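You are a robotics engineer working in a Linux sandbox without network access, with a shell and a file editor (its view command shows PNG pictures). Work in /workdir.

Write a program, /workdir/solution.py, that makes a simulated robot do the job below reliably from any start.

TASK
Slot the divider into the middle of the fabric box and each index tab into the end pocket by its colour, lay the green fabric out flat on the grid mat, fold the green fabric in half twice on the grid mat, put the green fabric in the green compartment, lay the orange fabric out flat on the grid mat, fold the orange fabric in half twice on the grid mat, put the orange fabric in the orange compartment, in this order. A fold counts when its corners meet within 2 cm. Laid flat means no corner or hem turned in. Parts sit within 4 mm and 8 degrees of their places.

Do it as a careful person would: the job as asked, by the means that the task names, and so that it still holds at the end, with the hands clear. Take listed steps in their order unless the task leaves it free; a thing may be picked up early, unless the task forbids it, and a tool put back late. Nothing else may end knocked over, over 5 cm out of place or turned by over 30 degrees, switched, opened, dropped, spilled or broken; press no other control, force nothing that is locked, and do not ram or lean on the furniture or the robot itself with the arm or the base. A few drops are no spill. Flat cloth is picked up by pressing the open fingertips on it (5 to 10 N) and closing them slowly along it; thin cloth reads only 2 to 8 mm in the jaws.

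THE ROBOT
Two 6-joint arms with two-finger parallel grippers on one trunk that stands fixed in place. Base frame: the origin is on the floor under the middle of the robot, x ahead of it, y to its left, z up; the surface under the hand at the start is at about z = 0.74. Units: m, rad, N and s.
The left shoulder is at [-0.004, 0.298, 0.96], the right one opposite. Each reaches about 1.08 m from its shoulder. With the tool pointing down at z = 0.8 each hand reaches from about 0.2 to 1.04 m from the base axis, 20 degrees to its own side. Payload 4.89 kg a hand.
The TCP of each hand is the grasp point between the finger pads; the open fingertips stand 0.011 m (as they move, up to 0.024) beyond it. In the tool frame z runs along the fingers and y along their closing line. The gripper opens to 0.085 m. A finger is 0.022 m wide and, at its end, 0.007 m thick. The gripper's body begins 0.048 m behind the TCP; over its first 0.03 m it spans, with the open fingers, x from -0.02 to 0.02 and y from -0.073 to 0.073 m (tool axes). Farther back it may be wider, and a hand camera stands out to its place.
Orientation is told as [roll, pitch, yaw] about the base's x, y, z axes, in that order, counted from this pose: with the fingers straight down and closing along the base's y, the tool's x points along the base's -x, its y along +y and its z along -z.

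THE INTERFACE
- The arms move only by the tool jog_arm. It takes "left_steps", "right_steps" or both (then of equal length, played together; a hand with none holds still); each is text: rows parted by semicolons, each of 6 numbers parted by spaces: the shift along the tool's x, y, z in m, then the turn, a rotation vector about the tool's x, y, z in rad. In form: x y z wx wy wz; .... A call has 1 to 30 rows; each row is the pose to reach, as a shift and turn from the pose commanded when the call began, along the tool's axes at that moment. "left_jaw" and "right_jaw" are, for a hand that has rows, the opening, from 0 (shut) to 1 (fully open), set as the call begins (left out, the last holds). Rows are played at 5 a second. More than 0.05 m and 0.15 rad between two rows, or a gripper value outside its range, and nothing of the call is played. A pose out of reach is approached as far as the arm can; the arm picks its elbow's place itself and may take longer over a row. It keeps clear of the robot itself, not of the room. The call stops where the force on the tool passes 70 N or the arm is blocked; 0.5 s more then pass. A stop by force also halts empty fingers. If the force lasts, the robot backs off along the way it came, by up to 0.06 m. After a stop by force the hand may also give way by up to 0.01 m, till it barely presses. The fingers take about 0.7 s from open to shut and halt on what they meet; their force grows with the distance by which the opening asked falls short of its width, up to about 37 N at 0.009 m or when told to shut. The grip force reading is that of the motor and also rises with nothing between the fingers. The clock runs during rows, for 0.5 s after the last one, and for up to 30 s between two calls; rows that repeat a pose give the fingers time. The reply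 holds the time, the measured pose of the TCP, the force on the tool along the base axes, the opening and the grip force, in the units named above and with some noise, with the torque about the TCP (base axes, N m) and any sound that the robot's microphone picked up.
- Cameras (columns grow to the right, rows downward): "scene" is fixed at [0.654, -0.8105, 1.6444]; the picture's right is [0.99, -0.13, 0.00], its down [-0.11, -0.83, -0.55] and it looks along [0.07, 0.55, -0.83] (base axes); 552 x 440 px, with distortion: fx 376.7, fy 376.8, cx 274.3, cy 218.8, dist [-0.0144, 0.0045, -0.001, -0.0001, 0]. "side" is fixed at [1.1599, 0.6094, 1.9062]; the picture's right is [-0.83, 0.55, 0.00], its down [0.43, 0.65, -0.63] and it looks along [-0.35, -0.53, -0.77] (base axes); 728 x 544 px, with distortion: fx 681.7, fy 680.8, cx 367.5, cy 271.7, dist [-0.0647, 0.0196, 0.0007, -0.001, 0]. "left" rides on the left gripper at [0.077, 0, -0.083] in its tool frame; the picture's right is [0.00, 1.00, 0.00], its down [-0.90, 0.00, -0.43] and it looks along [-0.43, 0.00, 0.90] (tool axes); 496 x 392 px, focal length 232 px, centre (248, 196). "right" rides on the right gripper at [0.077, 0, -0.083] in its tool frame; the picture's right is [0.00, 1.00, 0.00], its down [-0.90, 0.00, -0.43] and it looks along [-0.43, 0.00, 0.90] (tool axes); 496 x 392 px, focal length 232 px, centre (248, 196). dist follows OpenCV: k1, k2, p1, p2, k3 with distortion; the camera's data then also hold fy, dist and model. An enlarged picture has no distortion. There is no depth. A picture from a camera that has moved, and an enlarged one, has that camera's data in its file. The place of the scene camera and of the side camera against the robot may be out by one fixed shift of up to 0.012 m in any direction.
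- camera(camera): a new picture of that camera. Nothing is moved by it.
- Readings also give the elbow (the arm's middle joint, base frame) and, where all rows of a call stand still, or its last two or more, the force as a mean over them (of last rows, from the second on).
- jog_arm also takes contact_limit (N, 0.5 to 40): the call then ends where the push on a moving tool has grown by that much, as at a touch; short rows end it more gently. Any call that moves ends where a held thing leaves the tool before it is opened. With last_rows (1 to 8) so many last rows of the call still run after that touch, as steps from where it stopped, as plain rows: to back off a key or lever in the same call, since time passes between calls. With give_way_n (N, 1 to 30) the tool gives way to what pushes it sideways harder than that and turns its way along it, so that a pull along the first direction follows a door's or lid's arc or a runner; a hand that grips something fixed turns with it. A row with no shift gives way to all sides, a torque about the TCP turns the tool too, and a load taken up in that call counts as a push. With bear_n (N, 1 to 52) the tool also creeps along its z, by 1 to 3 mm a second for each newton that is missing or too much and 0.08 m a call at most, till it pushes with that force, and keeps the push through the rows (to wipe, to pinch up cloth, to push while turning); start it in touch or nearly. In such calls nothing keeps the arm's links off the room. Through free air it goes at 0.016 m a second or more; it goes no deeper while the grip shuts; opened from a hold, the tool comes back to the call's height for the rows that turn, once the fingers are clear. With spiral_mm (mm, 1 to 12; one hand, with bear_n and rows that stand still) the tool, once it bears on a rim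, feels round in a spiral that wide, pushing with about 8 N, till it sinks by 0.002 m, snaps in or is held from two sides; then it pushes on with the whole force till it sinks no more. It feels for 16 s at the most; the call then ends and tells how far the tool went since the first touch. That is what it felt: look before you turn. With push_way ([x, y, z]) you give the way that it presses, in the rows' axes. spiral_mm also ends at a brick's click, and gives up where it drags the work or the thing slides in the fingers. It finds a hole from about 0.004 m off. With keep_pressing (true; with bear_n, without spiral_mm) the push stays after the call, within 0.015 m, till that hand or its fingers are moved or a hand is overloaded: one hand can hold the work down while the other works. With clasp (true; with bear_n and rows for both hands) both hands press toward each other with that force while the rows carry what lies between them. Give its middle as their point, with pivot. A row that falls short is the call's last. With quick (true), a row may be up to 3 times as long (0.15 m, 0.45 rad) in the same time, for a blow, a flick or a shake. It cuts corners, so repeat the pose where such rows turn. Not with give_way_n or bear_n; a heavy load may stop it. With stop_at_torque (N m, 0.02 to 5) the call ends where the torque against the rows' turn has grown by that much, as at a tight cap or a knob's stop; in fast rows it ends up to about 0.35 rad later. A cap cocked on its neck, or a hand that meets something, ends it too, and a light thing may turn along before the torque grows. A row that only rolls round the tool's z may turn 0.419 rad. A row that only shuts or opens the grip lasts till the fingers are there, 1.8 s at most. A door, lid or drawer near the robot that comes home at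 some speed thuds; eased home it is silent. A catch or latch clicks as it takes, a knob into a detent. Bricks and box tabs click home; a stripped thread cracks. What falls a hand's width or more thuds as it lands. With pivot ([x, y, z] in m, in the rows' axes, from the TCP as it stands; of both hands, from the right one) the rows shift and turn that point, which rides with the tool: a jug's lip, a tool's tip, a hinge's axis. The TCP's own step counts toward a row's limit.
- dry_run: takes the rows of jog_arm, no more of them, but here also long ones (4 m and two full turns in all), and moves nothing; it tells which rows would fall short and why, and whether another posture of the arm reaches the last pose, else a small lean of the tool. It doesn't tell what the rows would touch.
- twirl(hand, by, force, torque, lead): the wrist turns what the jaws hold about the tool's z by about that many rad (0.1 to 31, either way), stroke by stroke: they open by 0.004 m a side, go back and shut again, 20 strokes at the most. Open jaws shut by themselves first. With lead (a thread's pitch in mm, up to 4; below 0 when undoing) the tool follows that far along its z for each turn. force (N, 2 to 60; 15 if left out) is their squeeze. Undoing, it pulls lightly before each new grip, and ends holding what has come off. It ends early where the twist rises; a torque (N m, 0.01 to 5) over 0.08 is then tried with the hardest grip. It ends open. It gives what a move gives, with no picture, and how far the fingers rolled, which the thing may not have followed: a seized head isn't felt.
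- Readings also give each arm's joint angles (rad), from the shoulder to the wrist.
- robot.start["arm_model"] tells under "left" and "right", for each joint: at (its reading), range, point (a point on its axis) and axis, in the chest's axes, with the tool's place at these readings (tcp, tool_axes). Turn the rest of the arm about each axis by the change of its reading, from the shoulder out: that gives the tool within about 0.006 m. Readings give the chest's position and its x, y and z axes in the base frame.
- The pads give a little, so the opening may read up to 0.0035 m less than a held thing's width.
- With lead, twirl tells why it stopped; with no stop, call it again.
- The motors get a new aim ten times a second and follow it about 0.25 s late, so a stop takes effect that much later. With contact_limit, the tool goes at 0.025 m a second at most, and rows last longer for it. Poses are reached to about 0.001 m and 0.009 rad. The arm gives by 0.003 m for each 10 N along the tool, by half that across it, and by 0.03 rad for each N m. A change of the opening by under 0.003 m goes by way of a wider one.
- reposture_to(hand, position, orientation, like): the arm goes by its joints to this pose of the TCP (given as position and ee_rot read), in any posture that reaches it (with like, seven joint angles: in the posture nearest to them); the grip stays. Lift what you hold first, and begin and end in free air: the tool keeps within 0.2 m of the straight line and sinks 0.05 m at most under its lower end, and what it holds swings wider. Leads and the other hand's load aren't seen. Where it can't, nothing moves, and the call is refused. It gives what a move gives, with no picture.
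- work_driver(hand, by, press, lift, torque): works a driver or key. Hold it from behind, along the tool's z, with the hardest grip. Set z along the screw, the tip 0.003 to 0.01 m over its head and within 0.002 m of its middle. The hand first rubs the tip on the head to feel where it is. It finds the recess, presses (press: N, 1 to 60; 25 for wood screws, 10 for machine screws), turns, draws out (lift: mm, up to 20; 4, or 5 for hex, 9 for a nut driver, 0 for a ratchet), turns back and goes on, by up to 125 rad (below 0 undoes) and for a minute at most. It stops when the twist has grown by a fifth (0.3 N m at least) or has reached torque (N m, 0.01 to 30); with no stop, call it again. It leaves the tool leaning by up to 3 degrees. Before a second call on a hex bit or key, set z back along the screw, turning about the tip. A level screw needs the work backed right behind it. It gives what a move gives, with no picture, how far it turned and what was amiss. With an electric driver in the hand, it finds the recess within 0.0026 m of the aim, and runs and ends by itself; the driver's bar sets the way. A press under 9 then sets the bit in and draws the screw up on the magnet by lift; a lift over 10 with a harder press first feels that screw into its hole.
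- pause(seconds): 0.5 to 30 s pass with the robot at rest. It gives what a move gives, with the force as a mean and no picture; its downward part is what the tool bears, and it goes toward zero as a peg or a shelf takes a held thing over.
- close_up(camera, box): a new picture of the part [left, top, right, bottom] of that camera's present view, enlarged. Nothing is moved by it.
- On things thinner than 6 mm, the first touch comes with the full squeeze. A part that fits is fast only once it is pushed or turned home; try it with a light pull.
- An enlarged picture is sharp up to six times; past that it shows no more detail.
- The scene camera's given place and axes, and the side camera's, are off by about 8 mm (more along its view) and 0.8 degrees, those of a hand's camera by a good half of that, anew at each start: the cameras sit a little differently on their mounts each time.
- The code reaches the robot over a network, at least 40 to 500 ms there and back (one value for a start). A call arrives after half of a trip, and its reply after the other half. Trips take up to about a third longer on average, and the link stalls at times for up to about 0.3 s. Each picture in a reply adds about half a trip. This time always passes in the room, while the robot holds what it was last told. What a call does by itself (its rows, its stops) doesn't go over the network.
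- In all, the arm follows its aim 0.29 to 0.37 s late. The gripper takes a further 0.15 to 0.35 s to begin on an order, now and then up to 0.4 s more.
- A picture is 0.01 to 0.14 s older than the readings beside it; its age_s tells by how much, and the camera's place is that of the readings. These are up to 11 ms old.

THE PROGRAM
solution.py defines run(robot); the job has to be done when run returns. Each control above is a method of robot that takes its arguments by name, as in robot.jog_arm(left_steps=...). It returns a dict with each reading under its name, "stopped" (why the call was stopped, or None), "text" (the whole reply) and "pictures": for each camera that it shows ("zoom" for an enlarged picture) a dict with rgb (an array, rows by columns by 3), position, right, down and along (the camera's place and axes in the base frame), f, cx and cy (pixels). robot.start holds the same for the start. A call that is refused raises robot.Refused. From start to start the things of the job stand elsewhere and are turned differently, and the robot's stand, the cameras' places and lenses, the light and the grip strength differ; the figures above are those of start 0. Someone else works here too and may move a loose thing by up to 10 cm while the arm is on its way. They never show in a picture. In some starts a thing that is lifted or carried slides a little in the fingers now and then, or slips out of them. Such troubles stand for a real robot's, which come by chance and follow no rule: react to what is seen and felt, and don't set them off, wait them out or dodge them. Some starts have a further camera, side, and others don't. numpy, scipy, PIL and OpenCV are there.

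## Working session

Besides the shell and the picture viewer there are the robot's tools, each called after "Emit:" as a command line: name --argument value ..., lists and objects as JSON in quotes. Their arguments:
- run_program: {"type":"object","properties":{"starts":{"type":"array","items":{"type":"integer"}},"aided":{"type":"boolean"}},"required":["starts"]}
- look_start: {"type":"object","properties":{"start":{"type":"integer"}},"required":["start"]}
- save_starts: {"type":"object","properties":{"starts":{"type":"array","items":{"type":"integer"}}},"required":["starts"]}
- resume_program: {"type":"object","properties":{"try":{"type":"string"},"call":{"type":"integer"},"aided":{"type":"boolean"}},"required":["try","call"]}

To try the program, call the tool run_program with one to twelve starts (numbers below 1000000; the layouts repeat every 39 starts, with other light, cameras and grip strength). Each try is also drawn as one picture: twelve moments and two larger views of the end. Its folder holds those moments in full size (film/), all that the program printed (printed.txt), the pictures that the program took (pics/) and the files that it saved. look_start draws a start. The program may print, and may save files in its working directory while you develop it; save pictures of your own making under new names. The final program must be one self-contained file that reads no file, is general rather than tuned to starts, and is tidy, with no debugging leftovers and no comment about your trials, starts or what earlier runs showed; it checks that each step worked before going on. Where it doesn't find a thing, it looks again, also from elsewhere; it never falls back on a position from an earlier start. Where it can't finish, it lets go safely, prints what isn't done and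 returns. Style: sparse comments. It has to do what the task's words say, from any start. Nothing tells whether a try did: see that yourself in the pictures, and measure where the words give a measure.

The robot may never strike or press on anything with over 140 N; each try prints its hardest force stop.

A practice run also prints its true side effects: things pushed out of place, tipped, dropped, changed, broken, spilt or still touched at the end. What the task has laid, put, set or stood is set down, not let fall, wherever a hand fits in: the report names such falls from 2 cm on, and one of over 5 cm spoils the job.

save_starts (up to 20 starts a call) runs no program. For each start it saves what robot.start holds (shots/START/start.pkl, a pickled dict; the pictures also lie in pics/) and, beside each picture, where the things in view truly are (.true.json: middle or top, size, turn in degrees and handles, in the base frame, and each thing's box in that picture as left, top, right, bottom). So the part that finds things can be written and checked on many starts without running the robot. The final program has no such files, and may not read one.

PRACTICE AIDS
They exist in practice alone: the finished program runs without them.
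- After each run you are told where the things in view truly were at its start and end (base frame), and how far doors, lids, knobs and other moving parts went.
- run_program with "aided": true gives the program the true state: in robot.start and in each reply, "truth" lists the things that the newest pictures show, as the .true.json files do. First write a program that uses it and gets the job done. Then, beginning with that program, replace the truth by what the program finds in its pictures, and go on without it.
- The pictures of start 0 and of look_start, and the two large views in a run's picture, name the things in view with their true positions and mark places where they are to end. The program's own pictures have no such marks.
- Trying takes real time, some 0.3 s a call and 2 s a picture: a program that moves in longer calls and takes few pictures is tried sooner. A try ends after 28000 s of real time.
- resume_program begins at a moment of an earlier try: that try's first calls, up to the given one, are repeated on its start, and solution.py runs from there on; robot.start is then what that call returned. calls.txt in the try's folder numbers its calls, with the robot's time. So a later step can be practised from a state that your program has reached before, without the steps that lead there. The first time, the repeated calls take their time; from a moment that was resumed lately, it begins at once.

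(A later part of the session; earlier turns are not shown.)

View /workdir/view/a.png

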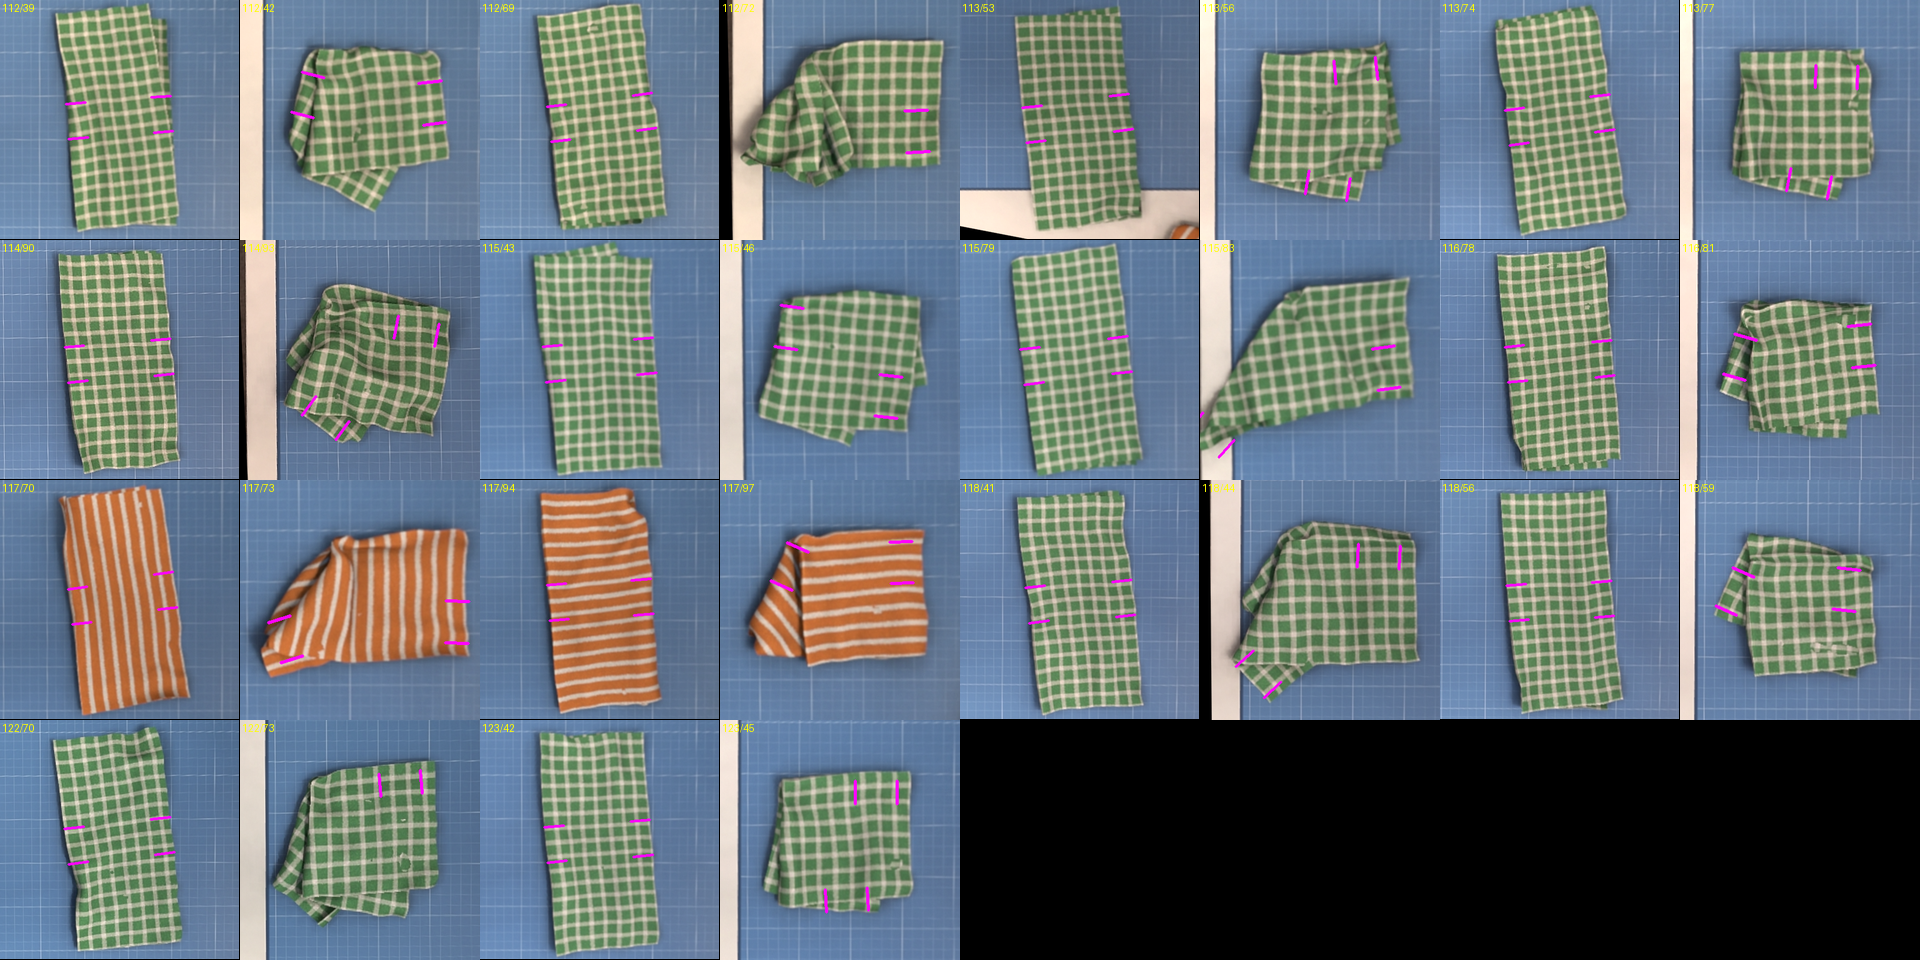

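```bash
cd /workdir/tools && python3 folds.py 024 ../view/a.png 210 100 101 102 103 104 105 106 107 108 109 110 111
```

```text
(no output)
```

View /workdir/view/a.png

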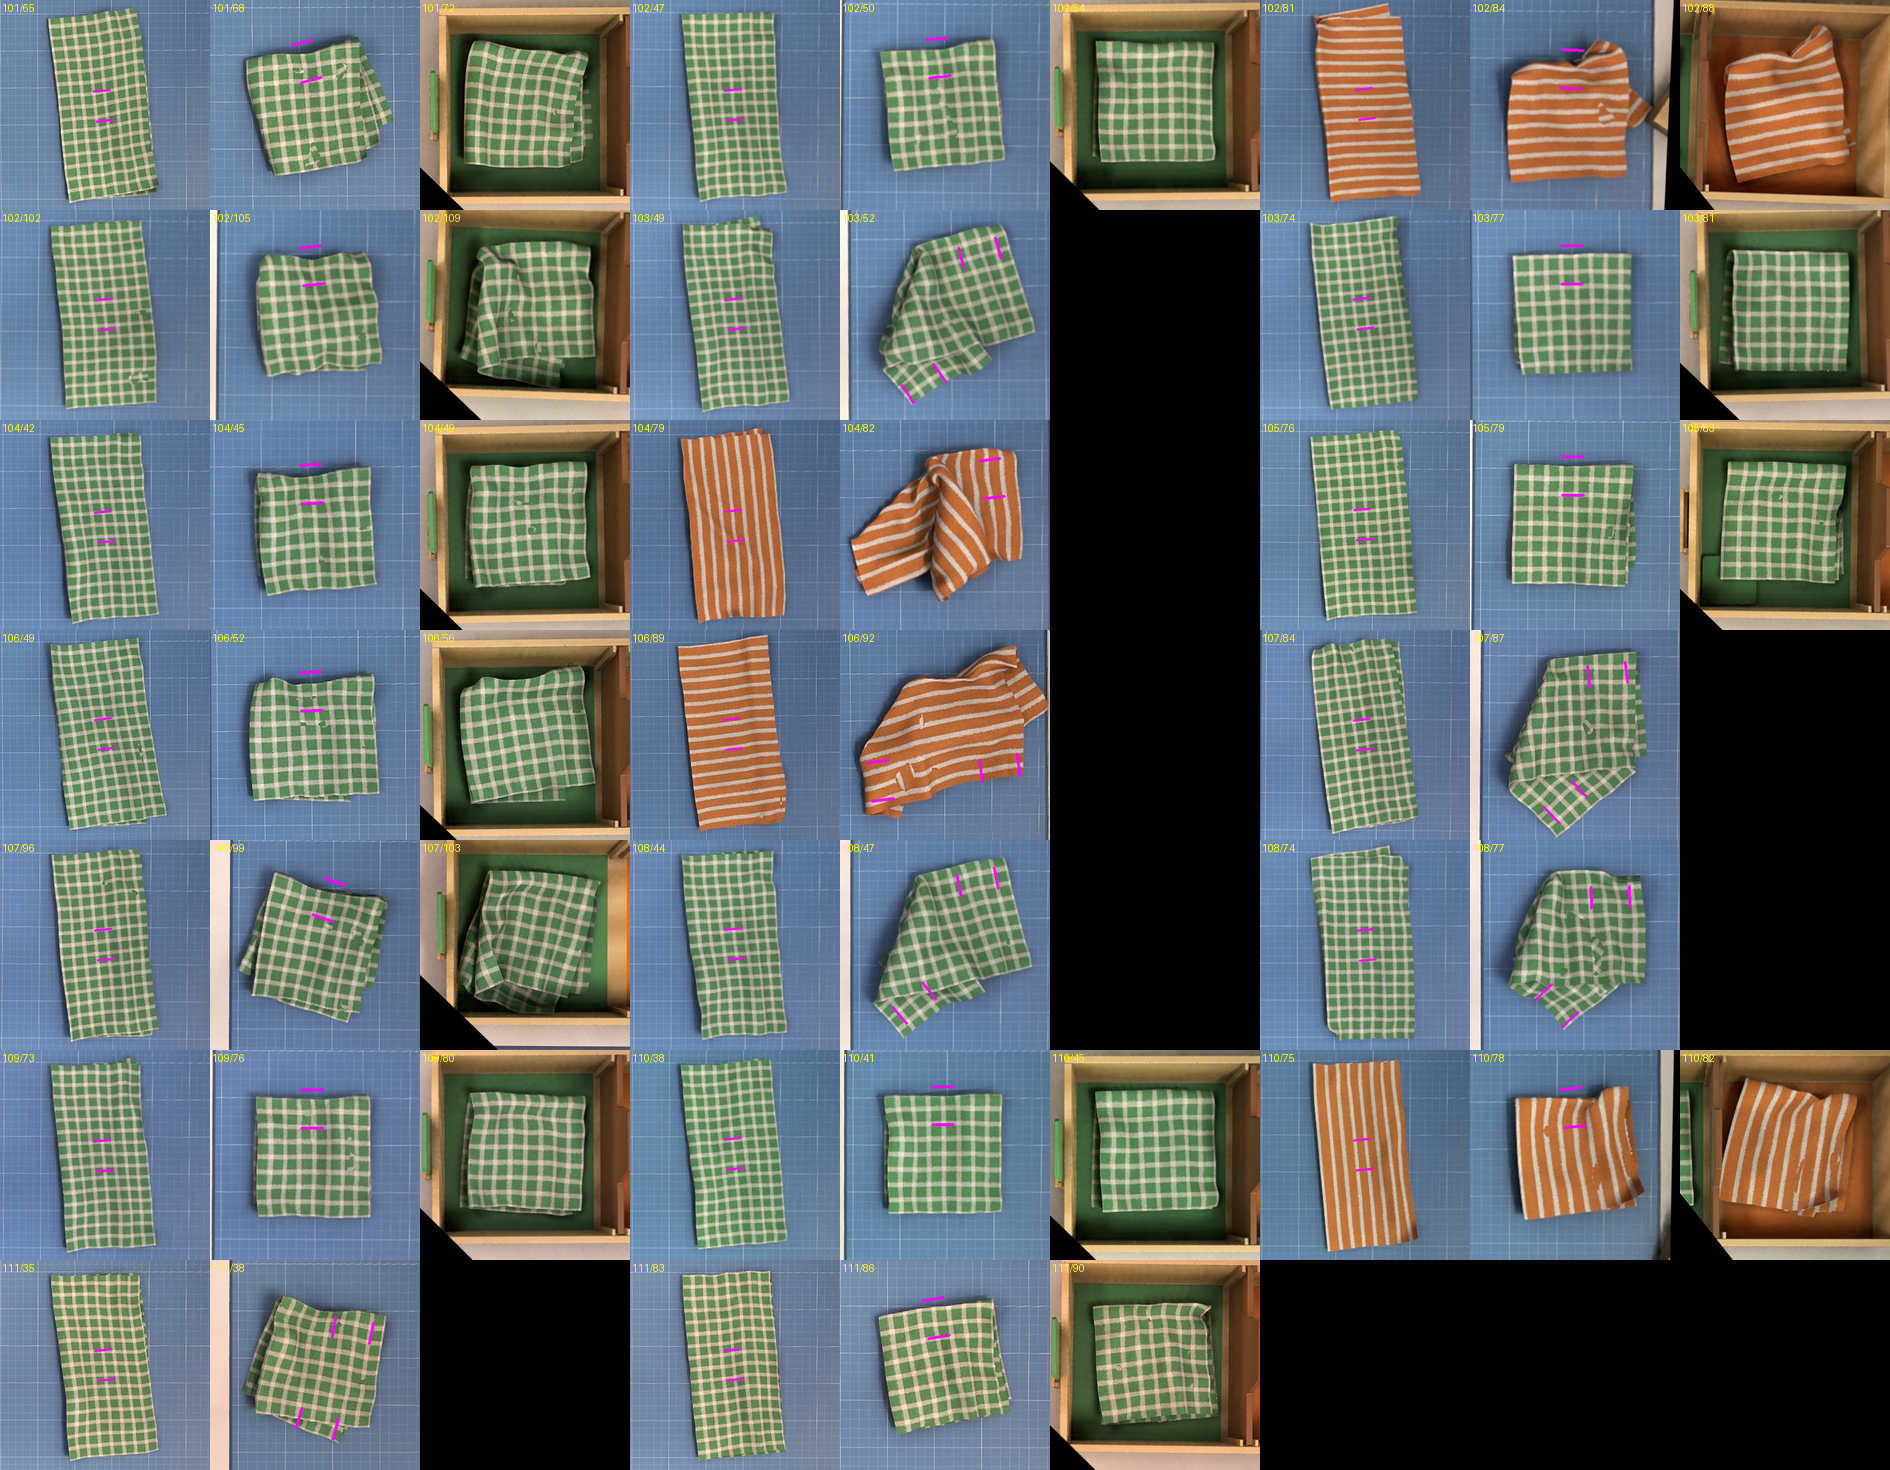

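```bash
cd /workdir && cat src/38_fitter.py
```

```text
# ---------------------------------------------------------------- fitting the divider and the tabs

NAMES = {'brown': 'divider', 'green': 'green index tab', 'orange': 'orange index tab'}
SEATS = {'brown': (0.0, 0.0, 0.006), 'green': (-0.1775, 0.0, 0.022), 'orange': (0.1775, 0.0, 0.022)}
RIM = 0.05
Hold = collections.namedtuple('Hold', 'frame width flat')


def hold(fingers, closing, tip, width, flat=False):
    """The tool's frame in a part's frame, with the fingertips at a point; 'flat' is for a part that lies."""
    R = tool_frame(fingers, closing)
    return Hold(Frame(tip - np.interp(width, [0.02, 0.036, 0.052], [FINGERTIP, 0.0235, 0.021]) * R[:, 2], R), width, flat)


def holds(name):
    """The holds in which a part can be slotted in, the most upright first."""
    width, thick, top = PARTS[name].high * [2, 2, 1]
    leans = [(np.sin(lean), np.cos(lean)) for lean in np.radians(np.arange(0, 51, 5))]
    by_faces = [hold([k * s, 0, -c], [0, side, 0], [0.012 * k * s, 0, top - 0.021 + 0.011 * s], thick)
                for s, c in leans[:8] for k in ((1, -1) if s else (1,)) for side in (1, -1)]
    if name == 'brown':
        return by_faces
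    by_edges = [hold([0, s, -c], [-1, 0, 0], [0, min(0.012 * s, 0.004), top - 0.018 + 0.011 * s], width) for s, c in leans]
    return by_edges + by_faces + [hold([0, 1, -1], [-1, 0, 0], [0, -0.0058, top - 0.017], width, True)]


HOLDS = {name: holds(name) for name in PARTS}
ACROSS = [hold([0, 1, 0], [0, 0, side], [0.058 * k, 0.003, 0.022], 0.044, True) for k in (1, -1) for side in (1, -1)]


def alike(name, frame):
    """The frames in which a part looks the same."""
    frames = [frame] if name == 'brown' else [frame, frame.nudged([0, 0, PARTS[name].high[2], np.pi, 0, 0])]
    return [Frame(frame.p, R) for frame in frames for R in (frame.R, flipped(frame.R))]


class Fitter:
    """Takes the divider and the tabs to their seats in the box."""

    def __init__(self, cell):
        self.cell, self.body, self.eyes = cell, cell.body, cell.eyes
        self.racked, self.drawn = set(PARTS), np.zeros(2)
        self.held = None

    def tool(self, hand):
        return Frame(*self.body.pose(hand))

    def seats(self, name):
        return alike(name, self.cell.box.holding(Frame.flat(SEATS[name], np.pi / 2)))[:2]

    def is_seated(self, name):
        middle = PARTS[name].middle
        return any(norm(seat.place(middle) - frame.place(middle)) < 0.005 and norm(rotvec(seat.R.T @ frame.R)) < 0.14
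                   for seat in self.seats(name) for frame in alike(name, self.cell.parts[name]))

    def refit(self, views, name, frame, spread):
        """A resting part's frame, and how sure that is."""
        others = self.cell.scene(name, hands=len(views) == 1) + [(RACKS[name], frame)] * int(name in self.racked and frame.R[2, 2] > 0.9)
        frame, share = fit(views, PARTS[name], frame, spread, np.geomspace(max(spread[0], 0.003), 0.001, 4), others)
        return settled(PARTS[name], frame), share

    def record(self, name, frame):
        """Notes where a part is; while it is in the rack, the rack's empty slots move along."""
        racks = self.cell.racks
        self.cell.parts[name] = frame
        if name in self.racked:
            if name in racks and name == min(self.racked):
                frame = max(alike(name, frame)[:2], key=lambda frame: frame.R[:, 0] @ racks[name].R[:, 0])
                racks.update({slot: frame.holding(racks[name].relative(racks[slot])) for slot in set(racks) - self.racked})
            racks[name] = frame

    def inspect(self, name, near):
        """Looks at a place from two sides; notes the part, and its neighbours in the rack, if it is there."""
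        near = at_height(near, self.cell.mat.p[2])
        views = [self.cell.view_of(near + 0.025 * UP, swing, 0.75, 0.3, size=0.13) for swing in (0.6, -0.6)]
        found = set()
        for part in [name] + sorted(self.racked - {name}) * (name in self.racked):
            guesses = spot_part(views, part, near, 0.16) + [seat for seat in self.seats(part)[:1] if norm(seat.p - near) < 0.1]
            fits = [self.refit(views, part, frame, (0.008, 0.006, 0.1, 0.15)) for frame in guesses]
            frame, share = max(fits, key=lambda option: option[1], default=(None, 0.0))
            note('inspect', part, [round(s, 2) for _, s in fits], frame and (frame.place(PARTS[part].middle), np.degrees(bearing(frame.R[:, 0])).round(1), frame.R[2].round(2)))
            if share > 0.55:
                self.record(part, frame)
                found.add(part)
        return name in found

    def locate(self, name, views=()):
        cell, tried = self.cell, []
        if name in cell.parts and self.inspect(name, cell.parts.pop(name).p):
            return
        for attempt in range(4):
            views = views if views and not attempt else cell.overview(attempt)
            for frame in spot_part(views, name, cell.mat.p, 0.5)[:3]:
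                near = frame.place(PARTS[name].middle)
                if all(norm(near - place) > 0.07 for place in tried):
                    tried.append(near)
                    if self.inspect(name, near):
                        return
        raise Trouble('the %s was not found' % NAMES[name])

    def reaches(self, hand, tool, rise, spare=0.004):
        arm = self.body.arms[hand]
        return all(arm.solve(tool.p + spare * arm.outward(tool.p) + z * UP, tool.R) is not None for z in (0.0, rise))

    def ways_to_take(self, hand, name, options, rise=0.025):
        for way, start in itertools.product(options, alike(name, self.cell.parts[name])):
            tool, lies = start.holding(way.frame), abs(start.R[2, 1]) > 0.7
            if way.flat == lies and tool.R[2, 2] < -0.5 and self.reaches(hand, tool, rise) and self.cell.clear(*tool.pose, way.width + 0.022, name):
                yield start, way

    def seat_for(self, hand, name, grip, like):
        """Of a part's two seats, the one in reach that takes the least turning; None if neither is in reach."""
        for seat in sorted(self.seats(name), key=lambda seat: -seat.R[:, 0] @ like.R[:, 0]):
            if self.reaches(hand, seat.holding(grip), RIM + 0.004 - SEATS[name][2]):
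                return seat
        return None

    def take(self, hand, name, start, way):
        """Looks once more from close by, then grips the part; gives the tool's frame in the part's."""
        body, tool = self.body, start.holding(way.frame)
        above = tool.p - 0.045 * tool.R[:, 2] + 0.025 * UP
        above = body.in_reach(hand, at_height(above, max(above[2], self.cell.mat.p[2] + 0.115)), tool.R)
        body.travel({hand: above, other(hand): self.cell.park(other(hand))}, {hand: way.width + 0.022})
        seen, share = self.refit([self.eyes.look(hand, start.place(PARTS[name].corners), 0.03)], name, start, (0.0015, 0.0005, 0.005, 0.02))
        note('last look', name, (1000 * start.local(seen.p)).round(1), '%.2f' % share)
        if share < 0.4:
            raise Trouble('the %s is no longer where it was' % NAMES[name])
        tool = seen.holding(way.frame)
        if way.flat:
            tool.p[2] += 0.002
        body.move(hand, tool.p - 0.032 * tool.R[:, 2], tool.R, 0.12)
        if body.move(hand, *tool.pose, 0.025, contact_limit=8):
            body.move(hand, *above, 0.1)
            raise Trouble('something is in the way of the fingers at the %s' % NAMES[name])
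        body.settle(hand, *tool.pose)
        self.held = hand, name, way.width
        pressing = {'bear_n': 3} if way.flat else {}
        if way.flat:
            body.stay([hand], 4, **pressing)
        body.stay([hand], 5, 0.0, **pressing)
        note('gripped', body.width(hand), body.force(hand), np.degrees(np.arccos(min(-tool.R[2, 2], 1))).round())
        self.check_hold()
        return seen.relative(self.tool(hand))

    def check_hold(self):
        hand, name, width = self.held
        if not max(width - 0.007, 0.001) < self.body.width(hand) < width + 0.004:
            raise Trouble('the %s is not in the fingers' % NAMES[name])

    def carry(self, route, speed=0.15):
        stopped = self.body.sweep({self.held[0]: route}, speed)
        self.cell.parts[self.held[1]] = Frame(self.tool(self.held[0]).p, np.eye(3))
        self.check_hold()
        if stopped:
            raise Trouble(stopped)

    def lift(self):
        """Draws the part straight up, then over its neighbours."""
        hand, name, _ = self.held
        p, R = self.body.pose(hand)
        self.racked.discard(name)
        self.carry([(p + 0.022 * UP, R)], 0.06)
        self.carry([self.body.in_reach(hand, p + 0.08 * UP, R)])

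    def release(self):
        (hand, _, width), self.held = self.held, None
        self.body.stay([hand], 5, max(width, self.body.width(hand)) + 0.016)
        p, R = self.body.pose(hand)
        self.body.sweep({hand: [(p - 0.03 * R[:, 2], R), self.body.in_reach(hand, p - 0.045 * R[:, 2] + 0.03 * UP, R)]}, 0.12)

    def set_down(self):
        """Lowers whatever is still held onto the mat and opens the fingers."""
        if self.held:
            body, (hand, name, _) = self.body, self.held
            p, R = body.pose(hand)
            if name not in self.racked and body.width(hand) > 0.001:
                over = self.cell.mat.place([0, 0.05, 0.11])
                body.move(hand, *body.in_reach(hand, at_height(p, max(p[2], over[2] + 0.04)), R))
                body.travel({hand: (over, R), other(hand): self.cell.park(other(hand))})
                body.move(hand, over - 0.1 * UP, R, 0.025, contact_limit=4)
                self.cell.parts[name] = Frame(over, R)
            self.release()

    def watch_from(self, hand, pose, target):
        """Where the free hand's camera sees the target crosswise to the view of the hand that holds it."""
        watcher, options = other(hand), []
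        sight = level(target - Frame(*pose).holding(self.eyes.mounts[hand]).p)
        for swing, tilt in itertools.product(np.arange(-1.8, 1.9, 0.2), (0.9, 1.05)):
            view = self.cell.viewpoint(watcher, target, swing, tilt, 0.33)
            if self.body.room({hand: pose, watcher: view}) > 0.05:
                across = abs(np.cross(level(view[1][:, 2]), sight)[2])
                options.append((min(across, 0.85) - 0.05 * abs(swing) - 0.1 * tilt, view))
        if not options:
            raise Trouble('the box is out of sight')
        return max(options, key=lambda option: option[0])[1]

    def gauge(self, hand, name, guess):
        """A part's frame against the box, from both hands' cameras; None if the box is no longer there."""
        cell, shape, views = self.cell, PARTS[name], []
        around = np.vstack([guess.place(shape.corners), self.seats(name)[0].place(shape.corners)])
        others = cell.scene(name, hands=True)[1:]
        for camera in (hand, other(hand)):
            view = self.eyes.look(camera, around, 0.03 if name == 'brown' else 0.07)
            box, share = fit([view], BOX, cell.box, (0.004, 0.002, 0.006, 0.012), (0.008, 0.004, 0.002, 0.001), others + [(shape, guess)])
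            note('register', camera, (1000 * cell.box.local(box.p)).round(1), '%.2f' % share)
            if share < 0.35:
                return None
            if camera == hand:
                cell.move_box(box)
            view.move_to(cell.box.holding(box.relative(view)))
            views.append(view)
        for reach in (0.006, 0.02):
            frame, share = fit(views, shape, guess, (reach, reach, 10 * reach, 0.03), (reach, 0.6 * reach, 0.002, 0.001), others + [(BOX, cell.box)])
            note('gauge', (1000 * guess.local(frame.p)).round(1), np.degrees(rotvec(guess.R.T @ frame.R)).round(1), (1000 * cell.box.local(frame.p)).round(1), '%.2f' % share)
            if share > 0.5:
                return frame
        raise Trouble('the %s is not where it was expected' % NAMES[name])

    def hover(self, hand, name, grip):
        """Carries the part across the mat to just over its seat, with the other hand watching."""
        body, here = self.body, self.tool(hand)
        seat = self.seat_for(hand, name, grip, here.holding(grip.inverse()))
        if seat is None:
            raise Trouble('the seat of the %s is out of reach' % NAMES[name])
        over = raised(seat.holding(grip).pose, RIM - SEATS[name][2])
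        body.travel({other(hand): self.watch_from(hand, over, seat.p + 0.04 * UP)})
        p, R = raised(over, 0.045)
        self.carry([body.in_reach(hand, p, R), body.in_reach(hand, p - 0.027 * UP, R)])

    def lower(self, hand, tool, height, outward):
        """Lowers the part from a height over its seat till it meets something; gives the height that is left.

        A tab passes outside the wall's top, then follows the wall into its pocket."""
        way = [(np.interp(z, [0.006, 0.008, 0.018, 0.022], [0.002, -0.0008, -0.0008, 0.0]), height - z)
               for z in np.r_[0.002, 0.004, 0.006, 0.007, np.arange(0.008, 0.0161, 0.002), np.linspace(0.019, height - 0.0005, int(height / 0.003) - 5)]]
        self.body.settle(hand, tool.p + 0.002 * outward + height * UP, tool.R)
        left = height
        for limit in (5, 9):
            stopped = self.body.play({hand: [(tool.p + aside * outward + z * UP, tool.R) for aside, z in way if z < left]}, contact_limit=limit)
            left = self.body.pose(hand)[0][2] - tool.p[2]
            note('lower', (1000 * (self.body.pose(hand)[0] - tool.p) @ self.cell.box.R).round(1), self.body.force(hand), stopped and stopped[:160])
            self.check_hold()
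            if left < 0.005:
                break
        return left

    def insert(self, hand, name, grip):
        body, cell, height = self.body, self.cell, RIM + 0.003 - SEATS[name][2]
        self.hover(hand, name, grip)
        for attempt in range(7):
            part = self.gauge(hand, name, self.tool(hand).holding(grip.inverse()))
            self.check_hold()
            if part is None:
                if not cell.spot_box([self.eyes.look(other(hand))]):
                    raise Trouble('the box is no longer where it was')
                self.carry([body.in_reach(hand, *raised(body.pose(hand), 0.04))])
                self.hover(hand, name, grip)
                continue
            grip = part.relative(self.tool(hand))
            seat = max(self.seats(name), key=lambda seat: seat.R[:, 0] @ part.R[:, 0])
            tool = seat.nudged(np.r_[cell.chance.uniform(-0.001, 0.001, 2) * (attempt > 1), 0, 0, 0, 0]).holding(grip)
            if not self.reaches(hand, tool, height, -0.004):
                raise Trouble('the seat of the %s is out of reach' % NAMES[name])
            if self.lower(hand, tool, height, np.sign(SEATS[name][0]) * cell.box.R[:, 0]) < 0.012:
                self.release()
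                cell.parts[name] = seat
                cell.parts[name] = self.gauge(hand, name, seat) or Frame(tool.p, seat.R)
                return
            self.carry([raised(body.pose(hand), height + 0.004 - body.pose(hand)[0][2] + tool.p[2])], 0.06)
        raise Trouble('the %s does not go into its seat' % NAMES[name])

    def meeting(self, name, way):
        """A frame over the mat in which the left hand can take the part from the right, and its hold."""
        for yaw, tilt, k, second in itertools.product((0.0, 0.3, -0.3), (0.8, 0.6, 1.0), (1, -1), HOLDS[name][:2]):
            up, back = (turn(yaw * UP) @ turn([angle, 0, 0]) @ UP for angle in (-tilt, np.pi / 2 - tilt))
            frame = Frame(self.cell.mat.place([-0.05, 0.05 + 0.04 * k, 0.12]), np.column_stack([np.cross(up, back), -back, up]))
            poses = {'right': frame.holding(way.frame).pose, 'left': frame.holding(second.frame).pose}
            if self.body.room(poses) > -0.004 and self.seat_for('left', name, second.frame, frame):
                return frame, second
        return None

    def hand_over(self, name, grip, frame, way):
        body, tool = self.body, frame.holding(way.frame)
        body.travel({'right': frame.holding(grip).pose, 'left': (tool.p - 0.08 * tool.R[:, 2], tool.R)}, {'left': 0.03})
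        body.settle('right', *frame.holding(grip).pose)
        self.check_hold()
        seen, share = fit([self.eyes.look('left', frame.place(PARTS[name].corners), 0.03)], PARTS[name], frame, (0.004, 0.004, 0.03, 0.03),
                          (0.008, 0.004, 0.002), self.cell.scene(name, hands=True)[-2:])
        note('meeting', (1000 * frame.local(seen.p)).round(1), '%.2f' % share)
        tool = (seen if share > 0.4 else frame).holding(way.frame)
        body.move('left', tool.p - 0.035 * tool.R[:, 2], tool.R, 0.1)
        blocked = body.move('left', *tool.pose, 0.025, contact_limit=5)
        if not blocked:
            body.stay(['left'], 5, 0.0)
        note('handed', blocked, body.width('left'), body.force('left'))
        if blocked or abs(body.width('left') - way.width) > 0.004:
            body.move('left', tool.p - 0.08 * tool.R[:, 2], tool.R, 0.05, 0.03)
            raise Trouble('the left hand missed the %s' % NAMES[name])
        self.release()
        self.held = 'left', name, way.width
        body.travel({'right': self.cell.park('right')})
        self.carry([body.in_reach('left', self.cell.mat.place([0, 0.1, 0.15]), self.seat_for('left', name, way.frame, frame).holding(way.frame).R)])
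        return way.frame

    def draw_rack(self):
        """Slides the rack nearer by one of its parts, no more than brings them all into reach."""
        cell = self.cell
        middle = np.mean([frame.p for frame in cell.racks.values()], axis=0)
        out = self.body.arms['right'].outward(middle)
        moves = itertools.product(np.arange(0.008, 0.038 - self.drawn[0], 0.005), np.arange(-0.36, 0.37, 0.06))
        for shift, swing in sorted((move for move in moves if abs(move[1] + self.drawn[1]) < 0.37), key=lambda move: np.hypot(move[0], 0.1 * move[1])):
            move = Frame.flat(middle - shift * out, swing).holding(Frame.flat(-middle, 0.0))
            if all(any(self.reaches('right', move.holding(start).holding(way.frame), 0.025, 0.011) and self.seat_for('right', name, way.frame, start)
                       for way in HOLDS[name] if not way.flat for start in alike(name, cell.parts[name])[:2]) for name in self.racked):
                for name in sorted(self.racked):
                    for start, way in self.ways_to_take('right', name, HOLDS[name], 0.0):
                        note('draw', name, shift, swing)
                        self.take('right', name, start, way)
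                        self.drawn += shift, swing
                        self.body.move('right', *move.holding(self.tool('right')).pose, 0.02, contact_limit=12)
                        self.release()
                        return
        raise Trouble('the rack is out of reach')

    def attempt(self, name):
        for start, way in self.ways_to_take('right', name, HOLDS[name]):
            if self.seat_for('right', name, way.frame, start):
                grip = self.take('right', name, start, way)
                self.lift()
                return self.insert('right', name, grip)
        for start, way in self.ways_to_take('right', name, ACROSS if name == 'brown' else ()):
            if self.meeting(name, way):
                grip = self.take('right', name, start, way)
                self.lift()
                return self.insert('left', name, self.hand_over(name, grip, *self.meeting(name, way)))
        if name not in self.racked:
            raise Trouble('the %s cannot be gripped where it is' % NAMES[name])
        return self.draw_rack()

    def slot(self, name):
        cell, last = self.cell, None
        for attempt in range(7):
            if cell.box is None or isinstance(last, Trouble):
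                views = cell.overview()
                cell.find_box(views)
                self.locate(name, views)
            elif attempt or name not in cell.parts:
                self.locate(name)
            try:
                last = self.is_seated(name) or self.attempt(name)
            except Trouble as trouble:
                note('TROUBLE', trouble)
                last = trouble
                self.set_down()
            if last in (None, True) and self.is_seated(name):
                return
        raise last or Trouble('the %s does not sit in its seat' % NAMES[name])
```

```bash
cd /workdir && cat src/20_solids.py; ls body*; sed -n 1,140p src/10_vision.py
```

```text
# ---------------------------------------------------------------- seeing the box, the divider and the tabs

MATERIALS = ['wood', 'green', 'orange', 'brown']


def likeness(view, material):
    """A picture that is near 1 on a material and falls off on what usually lies round it."""
    if material not in view.known:
        red, blue, bright = view.tones()
        light = np.log((bright + 1) / WHITE)
        view.known[material] = np.clip({
            'wood': lambda: -blue / 0.3,
            'green': lambda: np.minimum(-red, -blue) / 0.3,
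            'orange': lambda: (np.minimum(red, -1.2 * blue) + 0.15 * light - 0.1) / 0.3,
            'brown': lambda: np.minimum(1.6 * red + 0.7 * blue - 0.08 * light, -1.2 * blue) / 0.35,
        }[material](), 0, 1.5)
    return view.known[material]


class Shape:
    """A thing made of blocks; each is a material, two opposite corners and how far its top is drawn in along x."""

    def __init__(self, blocks, spacing):
        self.materials = np.array([MATERIALS.index(block[0]) for block in blocks])
        self.bounds = np.array([np.sort(block[1:3], axis=0) for block in blocks])
        self.low, self.high = self.bounds[:, 0].min(0), self.bounds[:, 1].max(0)
        self.middle = (self.low + self.high) / 2
        self.corners, normals, edges = [], [], []
        for (material, _, _, taper), (low, high) in zip(blocks, self.bounds):
            corners = np.array(list(itertools.product(*zip(low, high))))
            corners[1::2, 0] += taper * np.array([1, 1, -1, -1])
            slope = taper / (high[2] - low[2])
            normals.append([[-1, 0, slope], [1, 0, slope], [0, -1, 0], [0, 1, 0], [0, 0, -1], [0, 0, 1]])
            self.corners.append(corners)
            for start, end in ((corners[i], corners[i + k]) for i in range(8) for k in (1, 2, 4) if not i & k):
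                length, along = norm(end - start), unit(end - start)
                inset = min(length / 2, 0.005)
                for s in np.linspace(inset, length - inset, 1 + int((length - 2 * inset) / spacing)):
                    edges.append(np.r_[start + s * along, along, MATERIALS.index(material)])
        self.normals, edges = np.array(normals), np.array(edges)
        self.offsets = np.einsum('bfk,bck->bfc', self.normals, self.corners).max(2)
        self.corners = np.vstack(self.corners)
        self.points, self.tangents, self.kinds = edges[:, :3], edges[:, 3:6], edges[:, 6].astype(int)

    def cast(self, origin, rays):
        """How far each ray goes till it meets the thing, and the material that it meets."""
        slopes = (rays @ self.normals.reshape(-1, 3).T).reshape((-1,) + self.offsets.shape) + 1e-12
        depths = (self.offsets - self.normals @ origin) / slopes
        enter, leave = np.where(slopes < 0, depths, 0.0).max(2), np.where(slopes > 0, depths, np.inf).min(2)
        enter[enter >= leave] = np.inf
        return enter.min(1), self.materials[enter.argmin(1)]

    def distance(self, points):
        beyond = np.maximum(self.bounds[:, 0] - points[:, None], points[:, None] - self.bounds[:, 1])
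        return np.linalg.norm(np.maximum(beyond, 0), axis=2).min(1)


def box_shape():
    blocks = [('wood', (-0.174, -0.09, 0.0), (0.174, 0.09, 0.0055), 0)]
    for k, colour in ((-1, 'green'), (1, 'orange')):
        blocks += [(colour, (0.0102 * k, -0.0827, 0.0), (0.167 * k, 0.0827, 0.0062), 0),
                   ('wood', (0.168 * k, -0.09, 0.0), (0.174 * k, 0.09, 0.05), 0),
                   ('wood', (-0.174, 0.084 * k, 0.0), (0.174, 0.09 * k, 0.05), 0),
                   ('wood', (0.174 * k, -0.03, 0.019), (0.1835 * k, 0.03, 0.043), 0),
                   ('wood', (-0.008, 0.076 * k, 0.0), (0.008, 0.084 * k, 0.048), 0)]
    return Shape(blocks, 0.005)


BOX = box_shape()
PARTS = {'brown': Shape([('brown', (-0.082, -0.003, 0.0), (0.082, 0.003, 0.044), 0),
                         ('brown', (-0.035, -0.003, 0.044), (0.035, 0.003, 0.066), 0.01)], 0.003),
         **{colour: Shape([(colour, (-0.025, -0.002, 0.0), (0.025, 0.002, 0.056), 0)], 0.002) for colour in ('green', 'orange')}}
RACKS = {name: Shape([('wood', (-shape.high[0] - 0.018, -0.022, -0.006), (shape.high[0] + 0.018, 0.022, 0.016), 0)], 1.0) for name, shape in PARTS.items()}


def hand_shape(opening):
    blocks = [('wood', (-0.038, -0.045, -0.3), (0.038, 0.045, -0.055), 0)]
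    for k in (1, -1):
        blocks += [('wood', (-0.012, k * (opening / 2 + 0.0005), -0.02), (0.012, k * (opening / 2 + 0.014), 0.024), 0),
                   ('wood', (-0.02, k * max(opening / 2 - 0.005, 0.004), -0.09), (0.02, k * (0.05 + 0.3 * opening), -0.014), 0)]
    return Shape(blocks, 1.0)


def seen_at(view, pixels, scene):
    """The depth and the material at each pixel for a list of (shape, frame); the material is -1 where none of them is."""
    rays = view.rays(pixels)
    depths, materials = np.array([shape.cast(frame.local(view.p), rays @ frame.R) for shape, frame in scene]).transpose(1, 0, 2)
    nearest = depths.argmin(0), np.arange(len(rays))
    return depths[nearest], np.where(np.isfinite(depths[nearest]), materials[nearest], -1).astype(int)


def borders(view, shape, frame, others):
    """The edge points at which a thing's material ends in a view, the more telling material at each, and the way into it."""
    points, tangents = frame.place(shape.points), shape.tangents @ frame.R.T
    index = np.flatnonzero(view.inside(view.project(points), 4) & ((points - view.p) @ view.R[:, 2] > 0.03))
    across = np.cross(points[index] - view.p, tangents[index])
    across /= np.linalg.norm(across, axis=1, keepdims=True) + 1e-9
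    reach = np.linalg.norm(points[index] - view.p, axis=1)
    (near, first), (far, second) = (seen_at(view, view.project(points[index] + k * across), [(shape, frame)] + others) for k in (2e-4, -2e-4))
    kinds = shape.kinds[index]
    keep = (np.minimum(near, far) > reach - 0.003) & ((first == kinds) != (second == kinds))
    behind = np.where(first == kinds, second, first)
    cues = np.where(np.isin(behind, (1, 2)), behind, kinds)
    return index[keep], cues[keep], (across * np.where(first == cues, 1, -1)[:, None])[keep]


def fit(views, shape, frame, spread, reaches, others=()):
    """Moves a thing till its edges meet those in the views; also gives the share of them that then do.

    The spread tells how far off it may be: sideways, in height, in tilt and in heading."""
    spread, x = np.repeat(spread, [2, 1, 2, 1]), np.zeros(6)
    pivot = Frame.flat(frame.place(shape.middle), 0.0)
    placed = lambda x: pivot.nudged(x).holding(pivot.relative(frame))

    def misses(x):
        now = placed(x)
        return np.concatenate([((view.project(now.place(points)) - found) * normals).sum(1) / scale for view, scale, points, found, normals in edges])

    for reach in list(reaches) + [0.0]:
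        now, edges, sought = placed(x), [], 0
        for view in views:
            index, cues, inward = borders(view, shape, now, list(others))
            for kind in np.unique(cues):
                own = cues == kind
                points, tangents = shape.points[index[own]], shape.tangents[index[own]] @ now.R.T
                scale, image = view.scale(now.place(points.mean(0))), np.sqrt(view.rgb / view.white, dtype=np.float32)
                if reach:
                    image = np.dstack([np.tanh(1.5 * likeness(view, MATERIALS[kind])), image])
                found, normals, steep = find_edges(view, image, now.place(points), tangents, max(reach, 0.0005) * scale, inward[own] if reach else None)
                keep, sought = steep > (0.003 if reach else 0.08), sought + own.sum()
                edges.append((view, scale + 1000, points[keep], found[keep], normals[keep]))
        if sum(len(edge[2]) for edge in edges) < 12:
            return frame, 0.0
        for _ in range(5):
            miss = misses(x)
            weights = 0.3 / np.hypot(miss, max(reach / 5, 0.0002))
            slopes = np.column_stack([(misses(x + 0.01 * step) - miss) * 100 * weights for step in np.diag(spread)])
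            x = x - spread * np.linalg.solve(slopes.T @ slopes + np.eye(6), slopes.T @ (miss * weights) + x / spread)
        if reach:
            share = (np.abs(misses(x)) < 0.0004).sum() / max(sought, 45 * len(views))
    return placed(x), share


def spot_box(views, table):
    """The box's likeliest frames, from the green and orange floors that lie side by side."""
    chart, found = Chart(np.array([0.8, 0.0, table + 0.015]), (0.55, 0.9), 0.004), []
    for view in views:
        masks = (morph(chart.draw(view, likeness(view, colour)) > 0.7, cv2.MORPH_CLOSE, 2) for colour in ('green', 'orange'))
        for green, orange in itertools.product(*(blobs(morph(mask, cv2.MORPH_OPEN, 6), 300)[:3] for mask in masks)):
            a, b = chart.points[green].mean(0), chart.points[orange].mean(0)
            if abs(norm(b - a) - 0.177) < 0.04:
                found.append((min(green.sum(), orange.sum()), Frame.flat(at_height((a + b) / 2, table), bearing(b - a))))
    return [frame for _, frame in sorted(found, key=lambda option: -option[0])[:3]]


def spot_part(views, name, centre, half):
    """The likeliest frames of a part, standing or lying, by how well its outline covers its colour."""
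    shape, found = PARTS[name], []
    images = [cv2.GaussianBlur(np.minimum(likeness(view, name), 1), (0, 0), 0.001 * view.scale(centre)) for view in views]
    grid = np.array(list(itertools.product(*[np.linspace(a - 0.006, b + 0.006, n) for a, b, n in zip(shape.low, shape.high, (int(120 * shape.high[0]) + 5, 1, 8))])))
    grid[:, 1] = 0.0
    gap = shape.distance(grid)
    for stance, height in ((0.0, 0.004), (0.0, 0.03), (np.pi / 2, 0.003)):
        shown = grid[:, 2] > (-1 if stance else 0.018)
        inside, ring = shown & (gap == 0), shown & (gap > 0.003) & (gap < 0.012)
        points, worth = grid[inside | ring], (inside / inside.sum() - ring / ring.sum())[inside | ring]
        anchor = grid[inside].mean(0)
        chart = Chart(centre + (height + (0 if stance else anchor[2])) * UP, (half, half), 0.004)
        cover = np.mean([chart.draw(view, image) for view, image in zip(views, images)], axis=0)
        cover[morph(cover > 0.45, cv2.MORPH_OPEN, 13)] = 0
        places = chart.points[cover > 0.45][np.argsort(-cover[cover > 0.45])[:1500]]
        options = []
        for yaw in np.arange(0, 2 * np.pi if stance and name == 'brown' else np.pi, np.pi / 16) if len(places) else ():
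            R = turn(yaw * UP) @ turn([stance, 0, 0])
            facing = [np.abs((places - view.p) @ R[:, 1]) / np.linalg.norm(places - view.p, axis=1) + 0.1 for view in views]
            scores = [sample(image, view.project(places[:, None] + (points - anchor) @ R.T), 0) @ worth for view, image in zip(views, images)]
            scores = np.average(scores, axis=0, weights=facing)
            options.append((scores.max(), Frame(places[scores.argmax()] - R @ anchor, R)))
        found += [option for i, option in enumerate(options) if option[0] >= max(options[i - 1][0], options[(i + 1) % len(options)][0], 0.3)]
    return [frame for _, frame in sorted(found, key=lambda option: -option[0])[:4]]


def settled(shape, frame):
    """The frame set exactly upright or flat, if it nearly is."""
    for axis in frame.R.T[1:]:
        if abs(axis[2]) > 0.995:
            R = turn(np.cross(axis, UP * np.sign(axis[2]))) @ frame.R
            return Frame(frame.place(shape.middle) - R @ shape.middle, R)
    return frame
body.py
body_cloth19.py
body_drop23.py
body_rigid20.py


# ---------------------------------------------------------------- pictures

class View:
    """A picture with its camera's place; R's columns are the picture's right, down and along."""

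    def __init__(self, picture, white=None):
        self.rgb = picture['rgb']
        self.p = np.array(picture['position'], float)
        self.R = Rotation.from_matrix(np.column_stack([picture[k] for k in ('right', 'down', 'along')])).as_matrix()
        self.f = np.array([picture['f'], picture.get('fy') or picture['f']], float)
        self.centre = np.array([picture['cx'], picture['cy']], float) - 0.5
        self.dist = np.zeros(5) if picture.get('dist') is None else np.array(picture['dist'], float)
        self.size = np.array(self.rgb.shape[1::-1])
        self.white = np.ones(3) if white is None else white
        self.known = {}

    def move_to(self, frame):
        self.p, self.R = frame.p, frame.R

    def project(self, points):
        d = (np.asarray(points, float) - self.p) @ self.R
        xy = d[..., :2] / np.maximum(d[..., 2:], 1e-3)
        if self.dist.any():
            r2 = np.minimum((xy ** 2).sum(-1, keepdims=True), 1.5)
            xy = xy * (1 + self.dist[0] * r2 + self.dist[1] * r2 ** 2)
        return xy * self.f + self.centre

    def rays(self, pixels):
        xy = (np.asarray(pixels, float) - self.centre) / self.f
        r2 = (xy ** 2).sum(-1, keepdims=True)
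        xy = xy / (1 + self.dist[0] * r2 + self.dist[1] * r2 ** 2)
        d = np.concatenate([xy, np.ones_like(r2)], -1) @ self.R.T
        return d / np.linalg.norm(d, axis=-1, keepdims=True)

    def on_plane(self, pixels, z):
        d = self.rays(pixels)
        return self.p + d * (z - self.p[2]) / np.minimum(d[..., 2:], -1e-3)

    def inside(self, pixels, margin=0):
        return ((pixels >= margin) & (pixels <= self.size - 1 - margin)).all(-1)

    def scale(self, point):
        """Pixels per metre at a point."""
        return self.f[0] / max((point - self.p) @ self.R[:, 2], 0.02)

    def tones(self, blur=0.8):
        """Log ratios red/green and blue/green after white balance, and the brightness."""
        rgb = cv2.GaussianBlur(self.rgb.astype(np.float32), (0, 0), blur) / self.white.astype(np.float32)
        log = np.log(rgb + 4)
        return log[..., 0] - log[..., 1], log[..., 2] - log[..., 1], rgb.mean(-1)


def sample(image, pixels, order=1):
    return ndimage.map_coordinates(image, [pixels[..., 1], pixels[..., 0]], order=order, mode='nearest')


def disc(radius):
    return cv2.getStructuringElement(cv2.MORPH_ELLIPSE, (2 * max(int(round(radius)), 1) + 1,) * 2)


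def morph(mask, operation, radius):
    return cv2.morphologyEx(mask.astype(np.uint8), operation, disc(radius)) > 0


def blobs(mask, least=1):
    """The connected patches of a mask, largest first."""
    n, labels, stats, _ = cv2.connectedComponentsWithStats(mask.astype(np.uint8))
    order = 1 + np.argsort(-stats[1:, cv2.CC_STAT_AREA])
    return [labels == i for i in order[:12] if stats[i, cv2.CC_STAT_AREA] >= least]


def outline(mask):
    contours = cv2.findContours(mask.astype(np.uint8), cv2.RETR_EXTERNAL, cv2.CHAIN_APPROX_NONE)[0]
    return max(contours, key=len)[:, 0].astype(float)


class Chart:
    """A level map of part of the table, with its first axis along the columns."""

    def __init__(self, centre, half, step, angle=0.0):
        self.step, self.axes = step, np.array([heading(angle), heading(angle + np.pi / 2)])
        self.origin = centre - np.asarray(half) @ self.axes
        columns, rows = (int(2 * h / step) + 1 for h in half)
        self.points = self.place(np.stack(np.meshgrid(np.arange(columns), np.arange(rows)), -1))

    def place(self, cells):
        return self.origin + np.asarray(cells, float) * self.step @ self.axes

    def cell(self, points):
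        return (points - self.origin) @ self.axes.T / self.step

    def draw(self, view, image):
        """The image as it lies on the map; zero where the view does not reach."""
        pixels = view.project(self.points).astype(np.float32)
        return cv2.remap(image.astype(np.float32), pixels, None, cv2.INTER_LINEAR)


def relief(views, chart, heights):
    """The height over each cell of a chart at which the views agree best, and how much they still differ there."""
    size = chart.points.shape[1::-1]
    cells = np.float32([[0, 0], [size[0], 0], size, [0, size[1]]])
    inks, costs = [], []
    for view in views:
        mm = view.scale(chart.points.mean((0, 1))) / 1000
        ink = np.log(view.rgb[..., ::2].astype(np.float32) + 8)
        ink = cv2.GaussianBlur(ink, (0, 0), 0.7 * mm) - cv2.GaussianBlur(ink, (0, 0), 3 * mm)
        inks.append(ink / np.sqrt(cv2.GaussianBlur((ink ** 2).sum(-1), (0, 0), 4 * mm) + 0.0004)[..., None])
    for z in heights:
        maps = [cv2.getPerspectiveTransform(cells, np.float32(view.project(chart.place(cells) + z * UP))) for view in views]
        laid = [cv2.warpPerspective(ink, M, size, flags=cv2.INTER_LINEAR | cv2.WARP_INVERSE_MAP) for ink, M in zip(inks, maps)]
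        spread = sum((a - b) ** 2 for a, b in itertools.combinations(laid, 2)) / len(laid) ** 2
        costs.append(cv2.GaussianBlur(spread[..., 0] + spread[..., 1], (0, 0), 0.0035 / chart.step))
    costs = np.array(costs)
    best = np.clip((costs + np.float32(np.abs(heights))[:, None, None]).argmin(0), 1, len(heights) - 2)
    below, cost, above = (np.take_along_axis(costs, best[None] + k, 0)[0] for k in (-1, 0, 1))
    shift = np.clip(0.5 * (below - above) / np.maximum(below - 2 * cost + above, 1e-6), -1, 1)
    return heights[best] + shift * (heights[1] - heights[0]), cost


def find_edges(view, image, points, tangents, reach, signs=None):
    """Searches across projected edges for the steepest step; gives pixels, normals and steepness.

    With signs, the image's first layer has to rise in their direction, and any others sharpen the search."""
    pixels = view.project(points)
    along = view.project(points + 1e-4 * tangents) - pixels
    along /= np.maximum(np.linalg.norm(along, axis=1, keepdims=True), 1e-9)
    normals = along[:, ::-1] * [1, -1]
    if signs is not None:
        normals *= np.sign(((view.project(points + 1e-4 * signs) - pixels) * normals).sum(1, keepdims=True) + 1e-12)
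    offsets = np.arange(-np.ceil(reach) - 2, np.ceil(reach) + 2.1, 0.5)
    lines = pixels[:, None] + offsets[:, None] * normals[:, None]
    layers = image.reshape(image.shape[:2] + (-1,)).transpose(2, 0, 1)
    profile = np.array([sum(sample(layer, lines + k * along[:, None]) for k in (-2, 0, 2)) / 3 for layer in layers])
    slope = ndimage.gaussian_filter1d(profile, 2.0, axis=2, order=1, mode='nearest') * 2
    if signs is None or len(layers) == 1:
        slope = np.linalg.norm(slope, axis=0) if signs is None else slope[0]
    else:
        slope = ndimage.gaussian_filter1d(slope[0], 3.0, mode='nearest') * np.sqrt(np.linalg.norm(slope[1:], axis=0))
```

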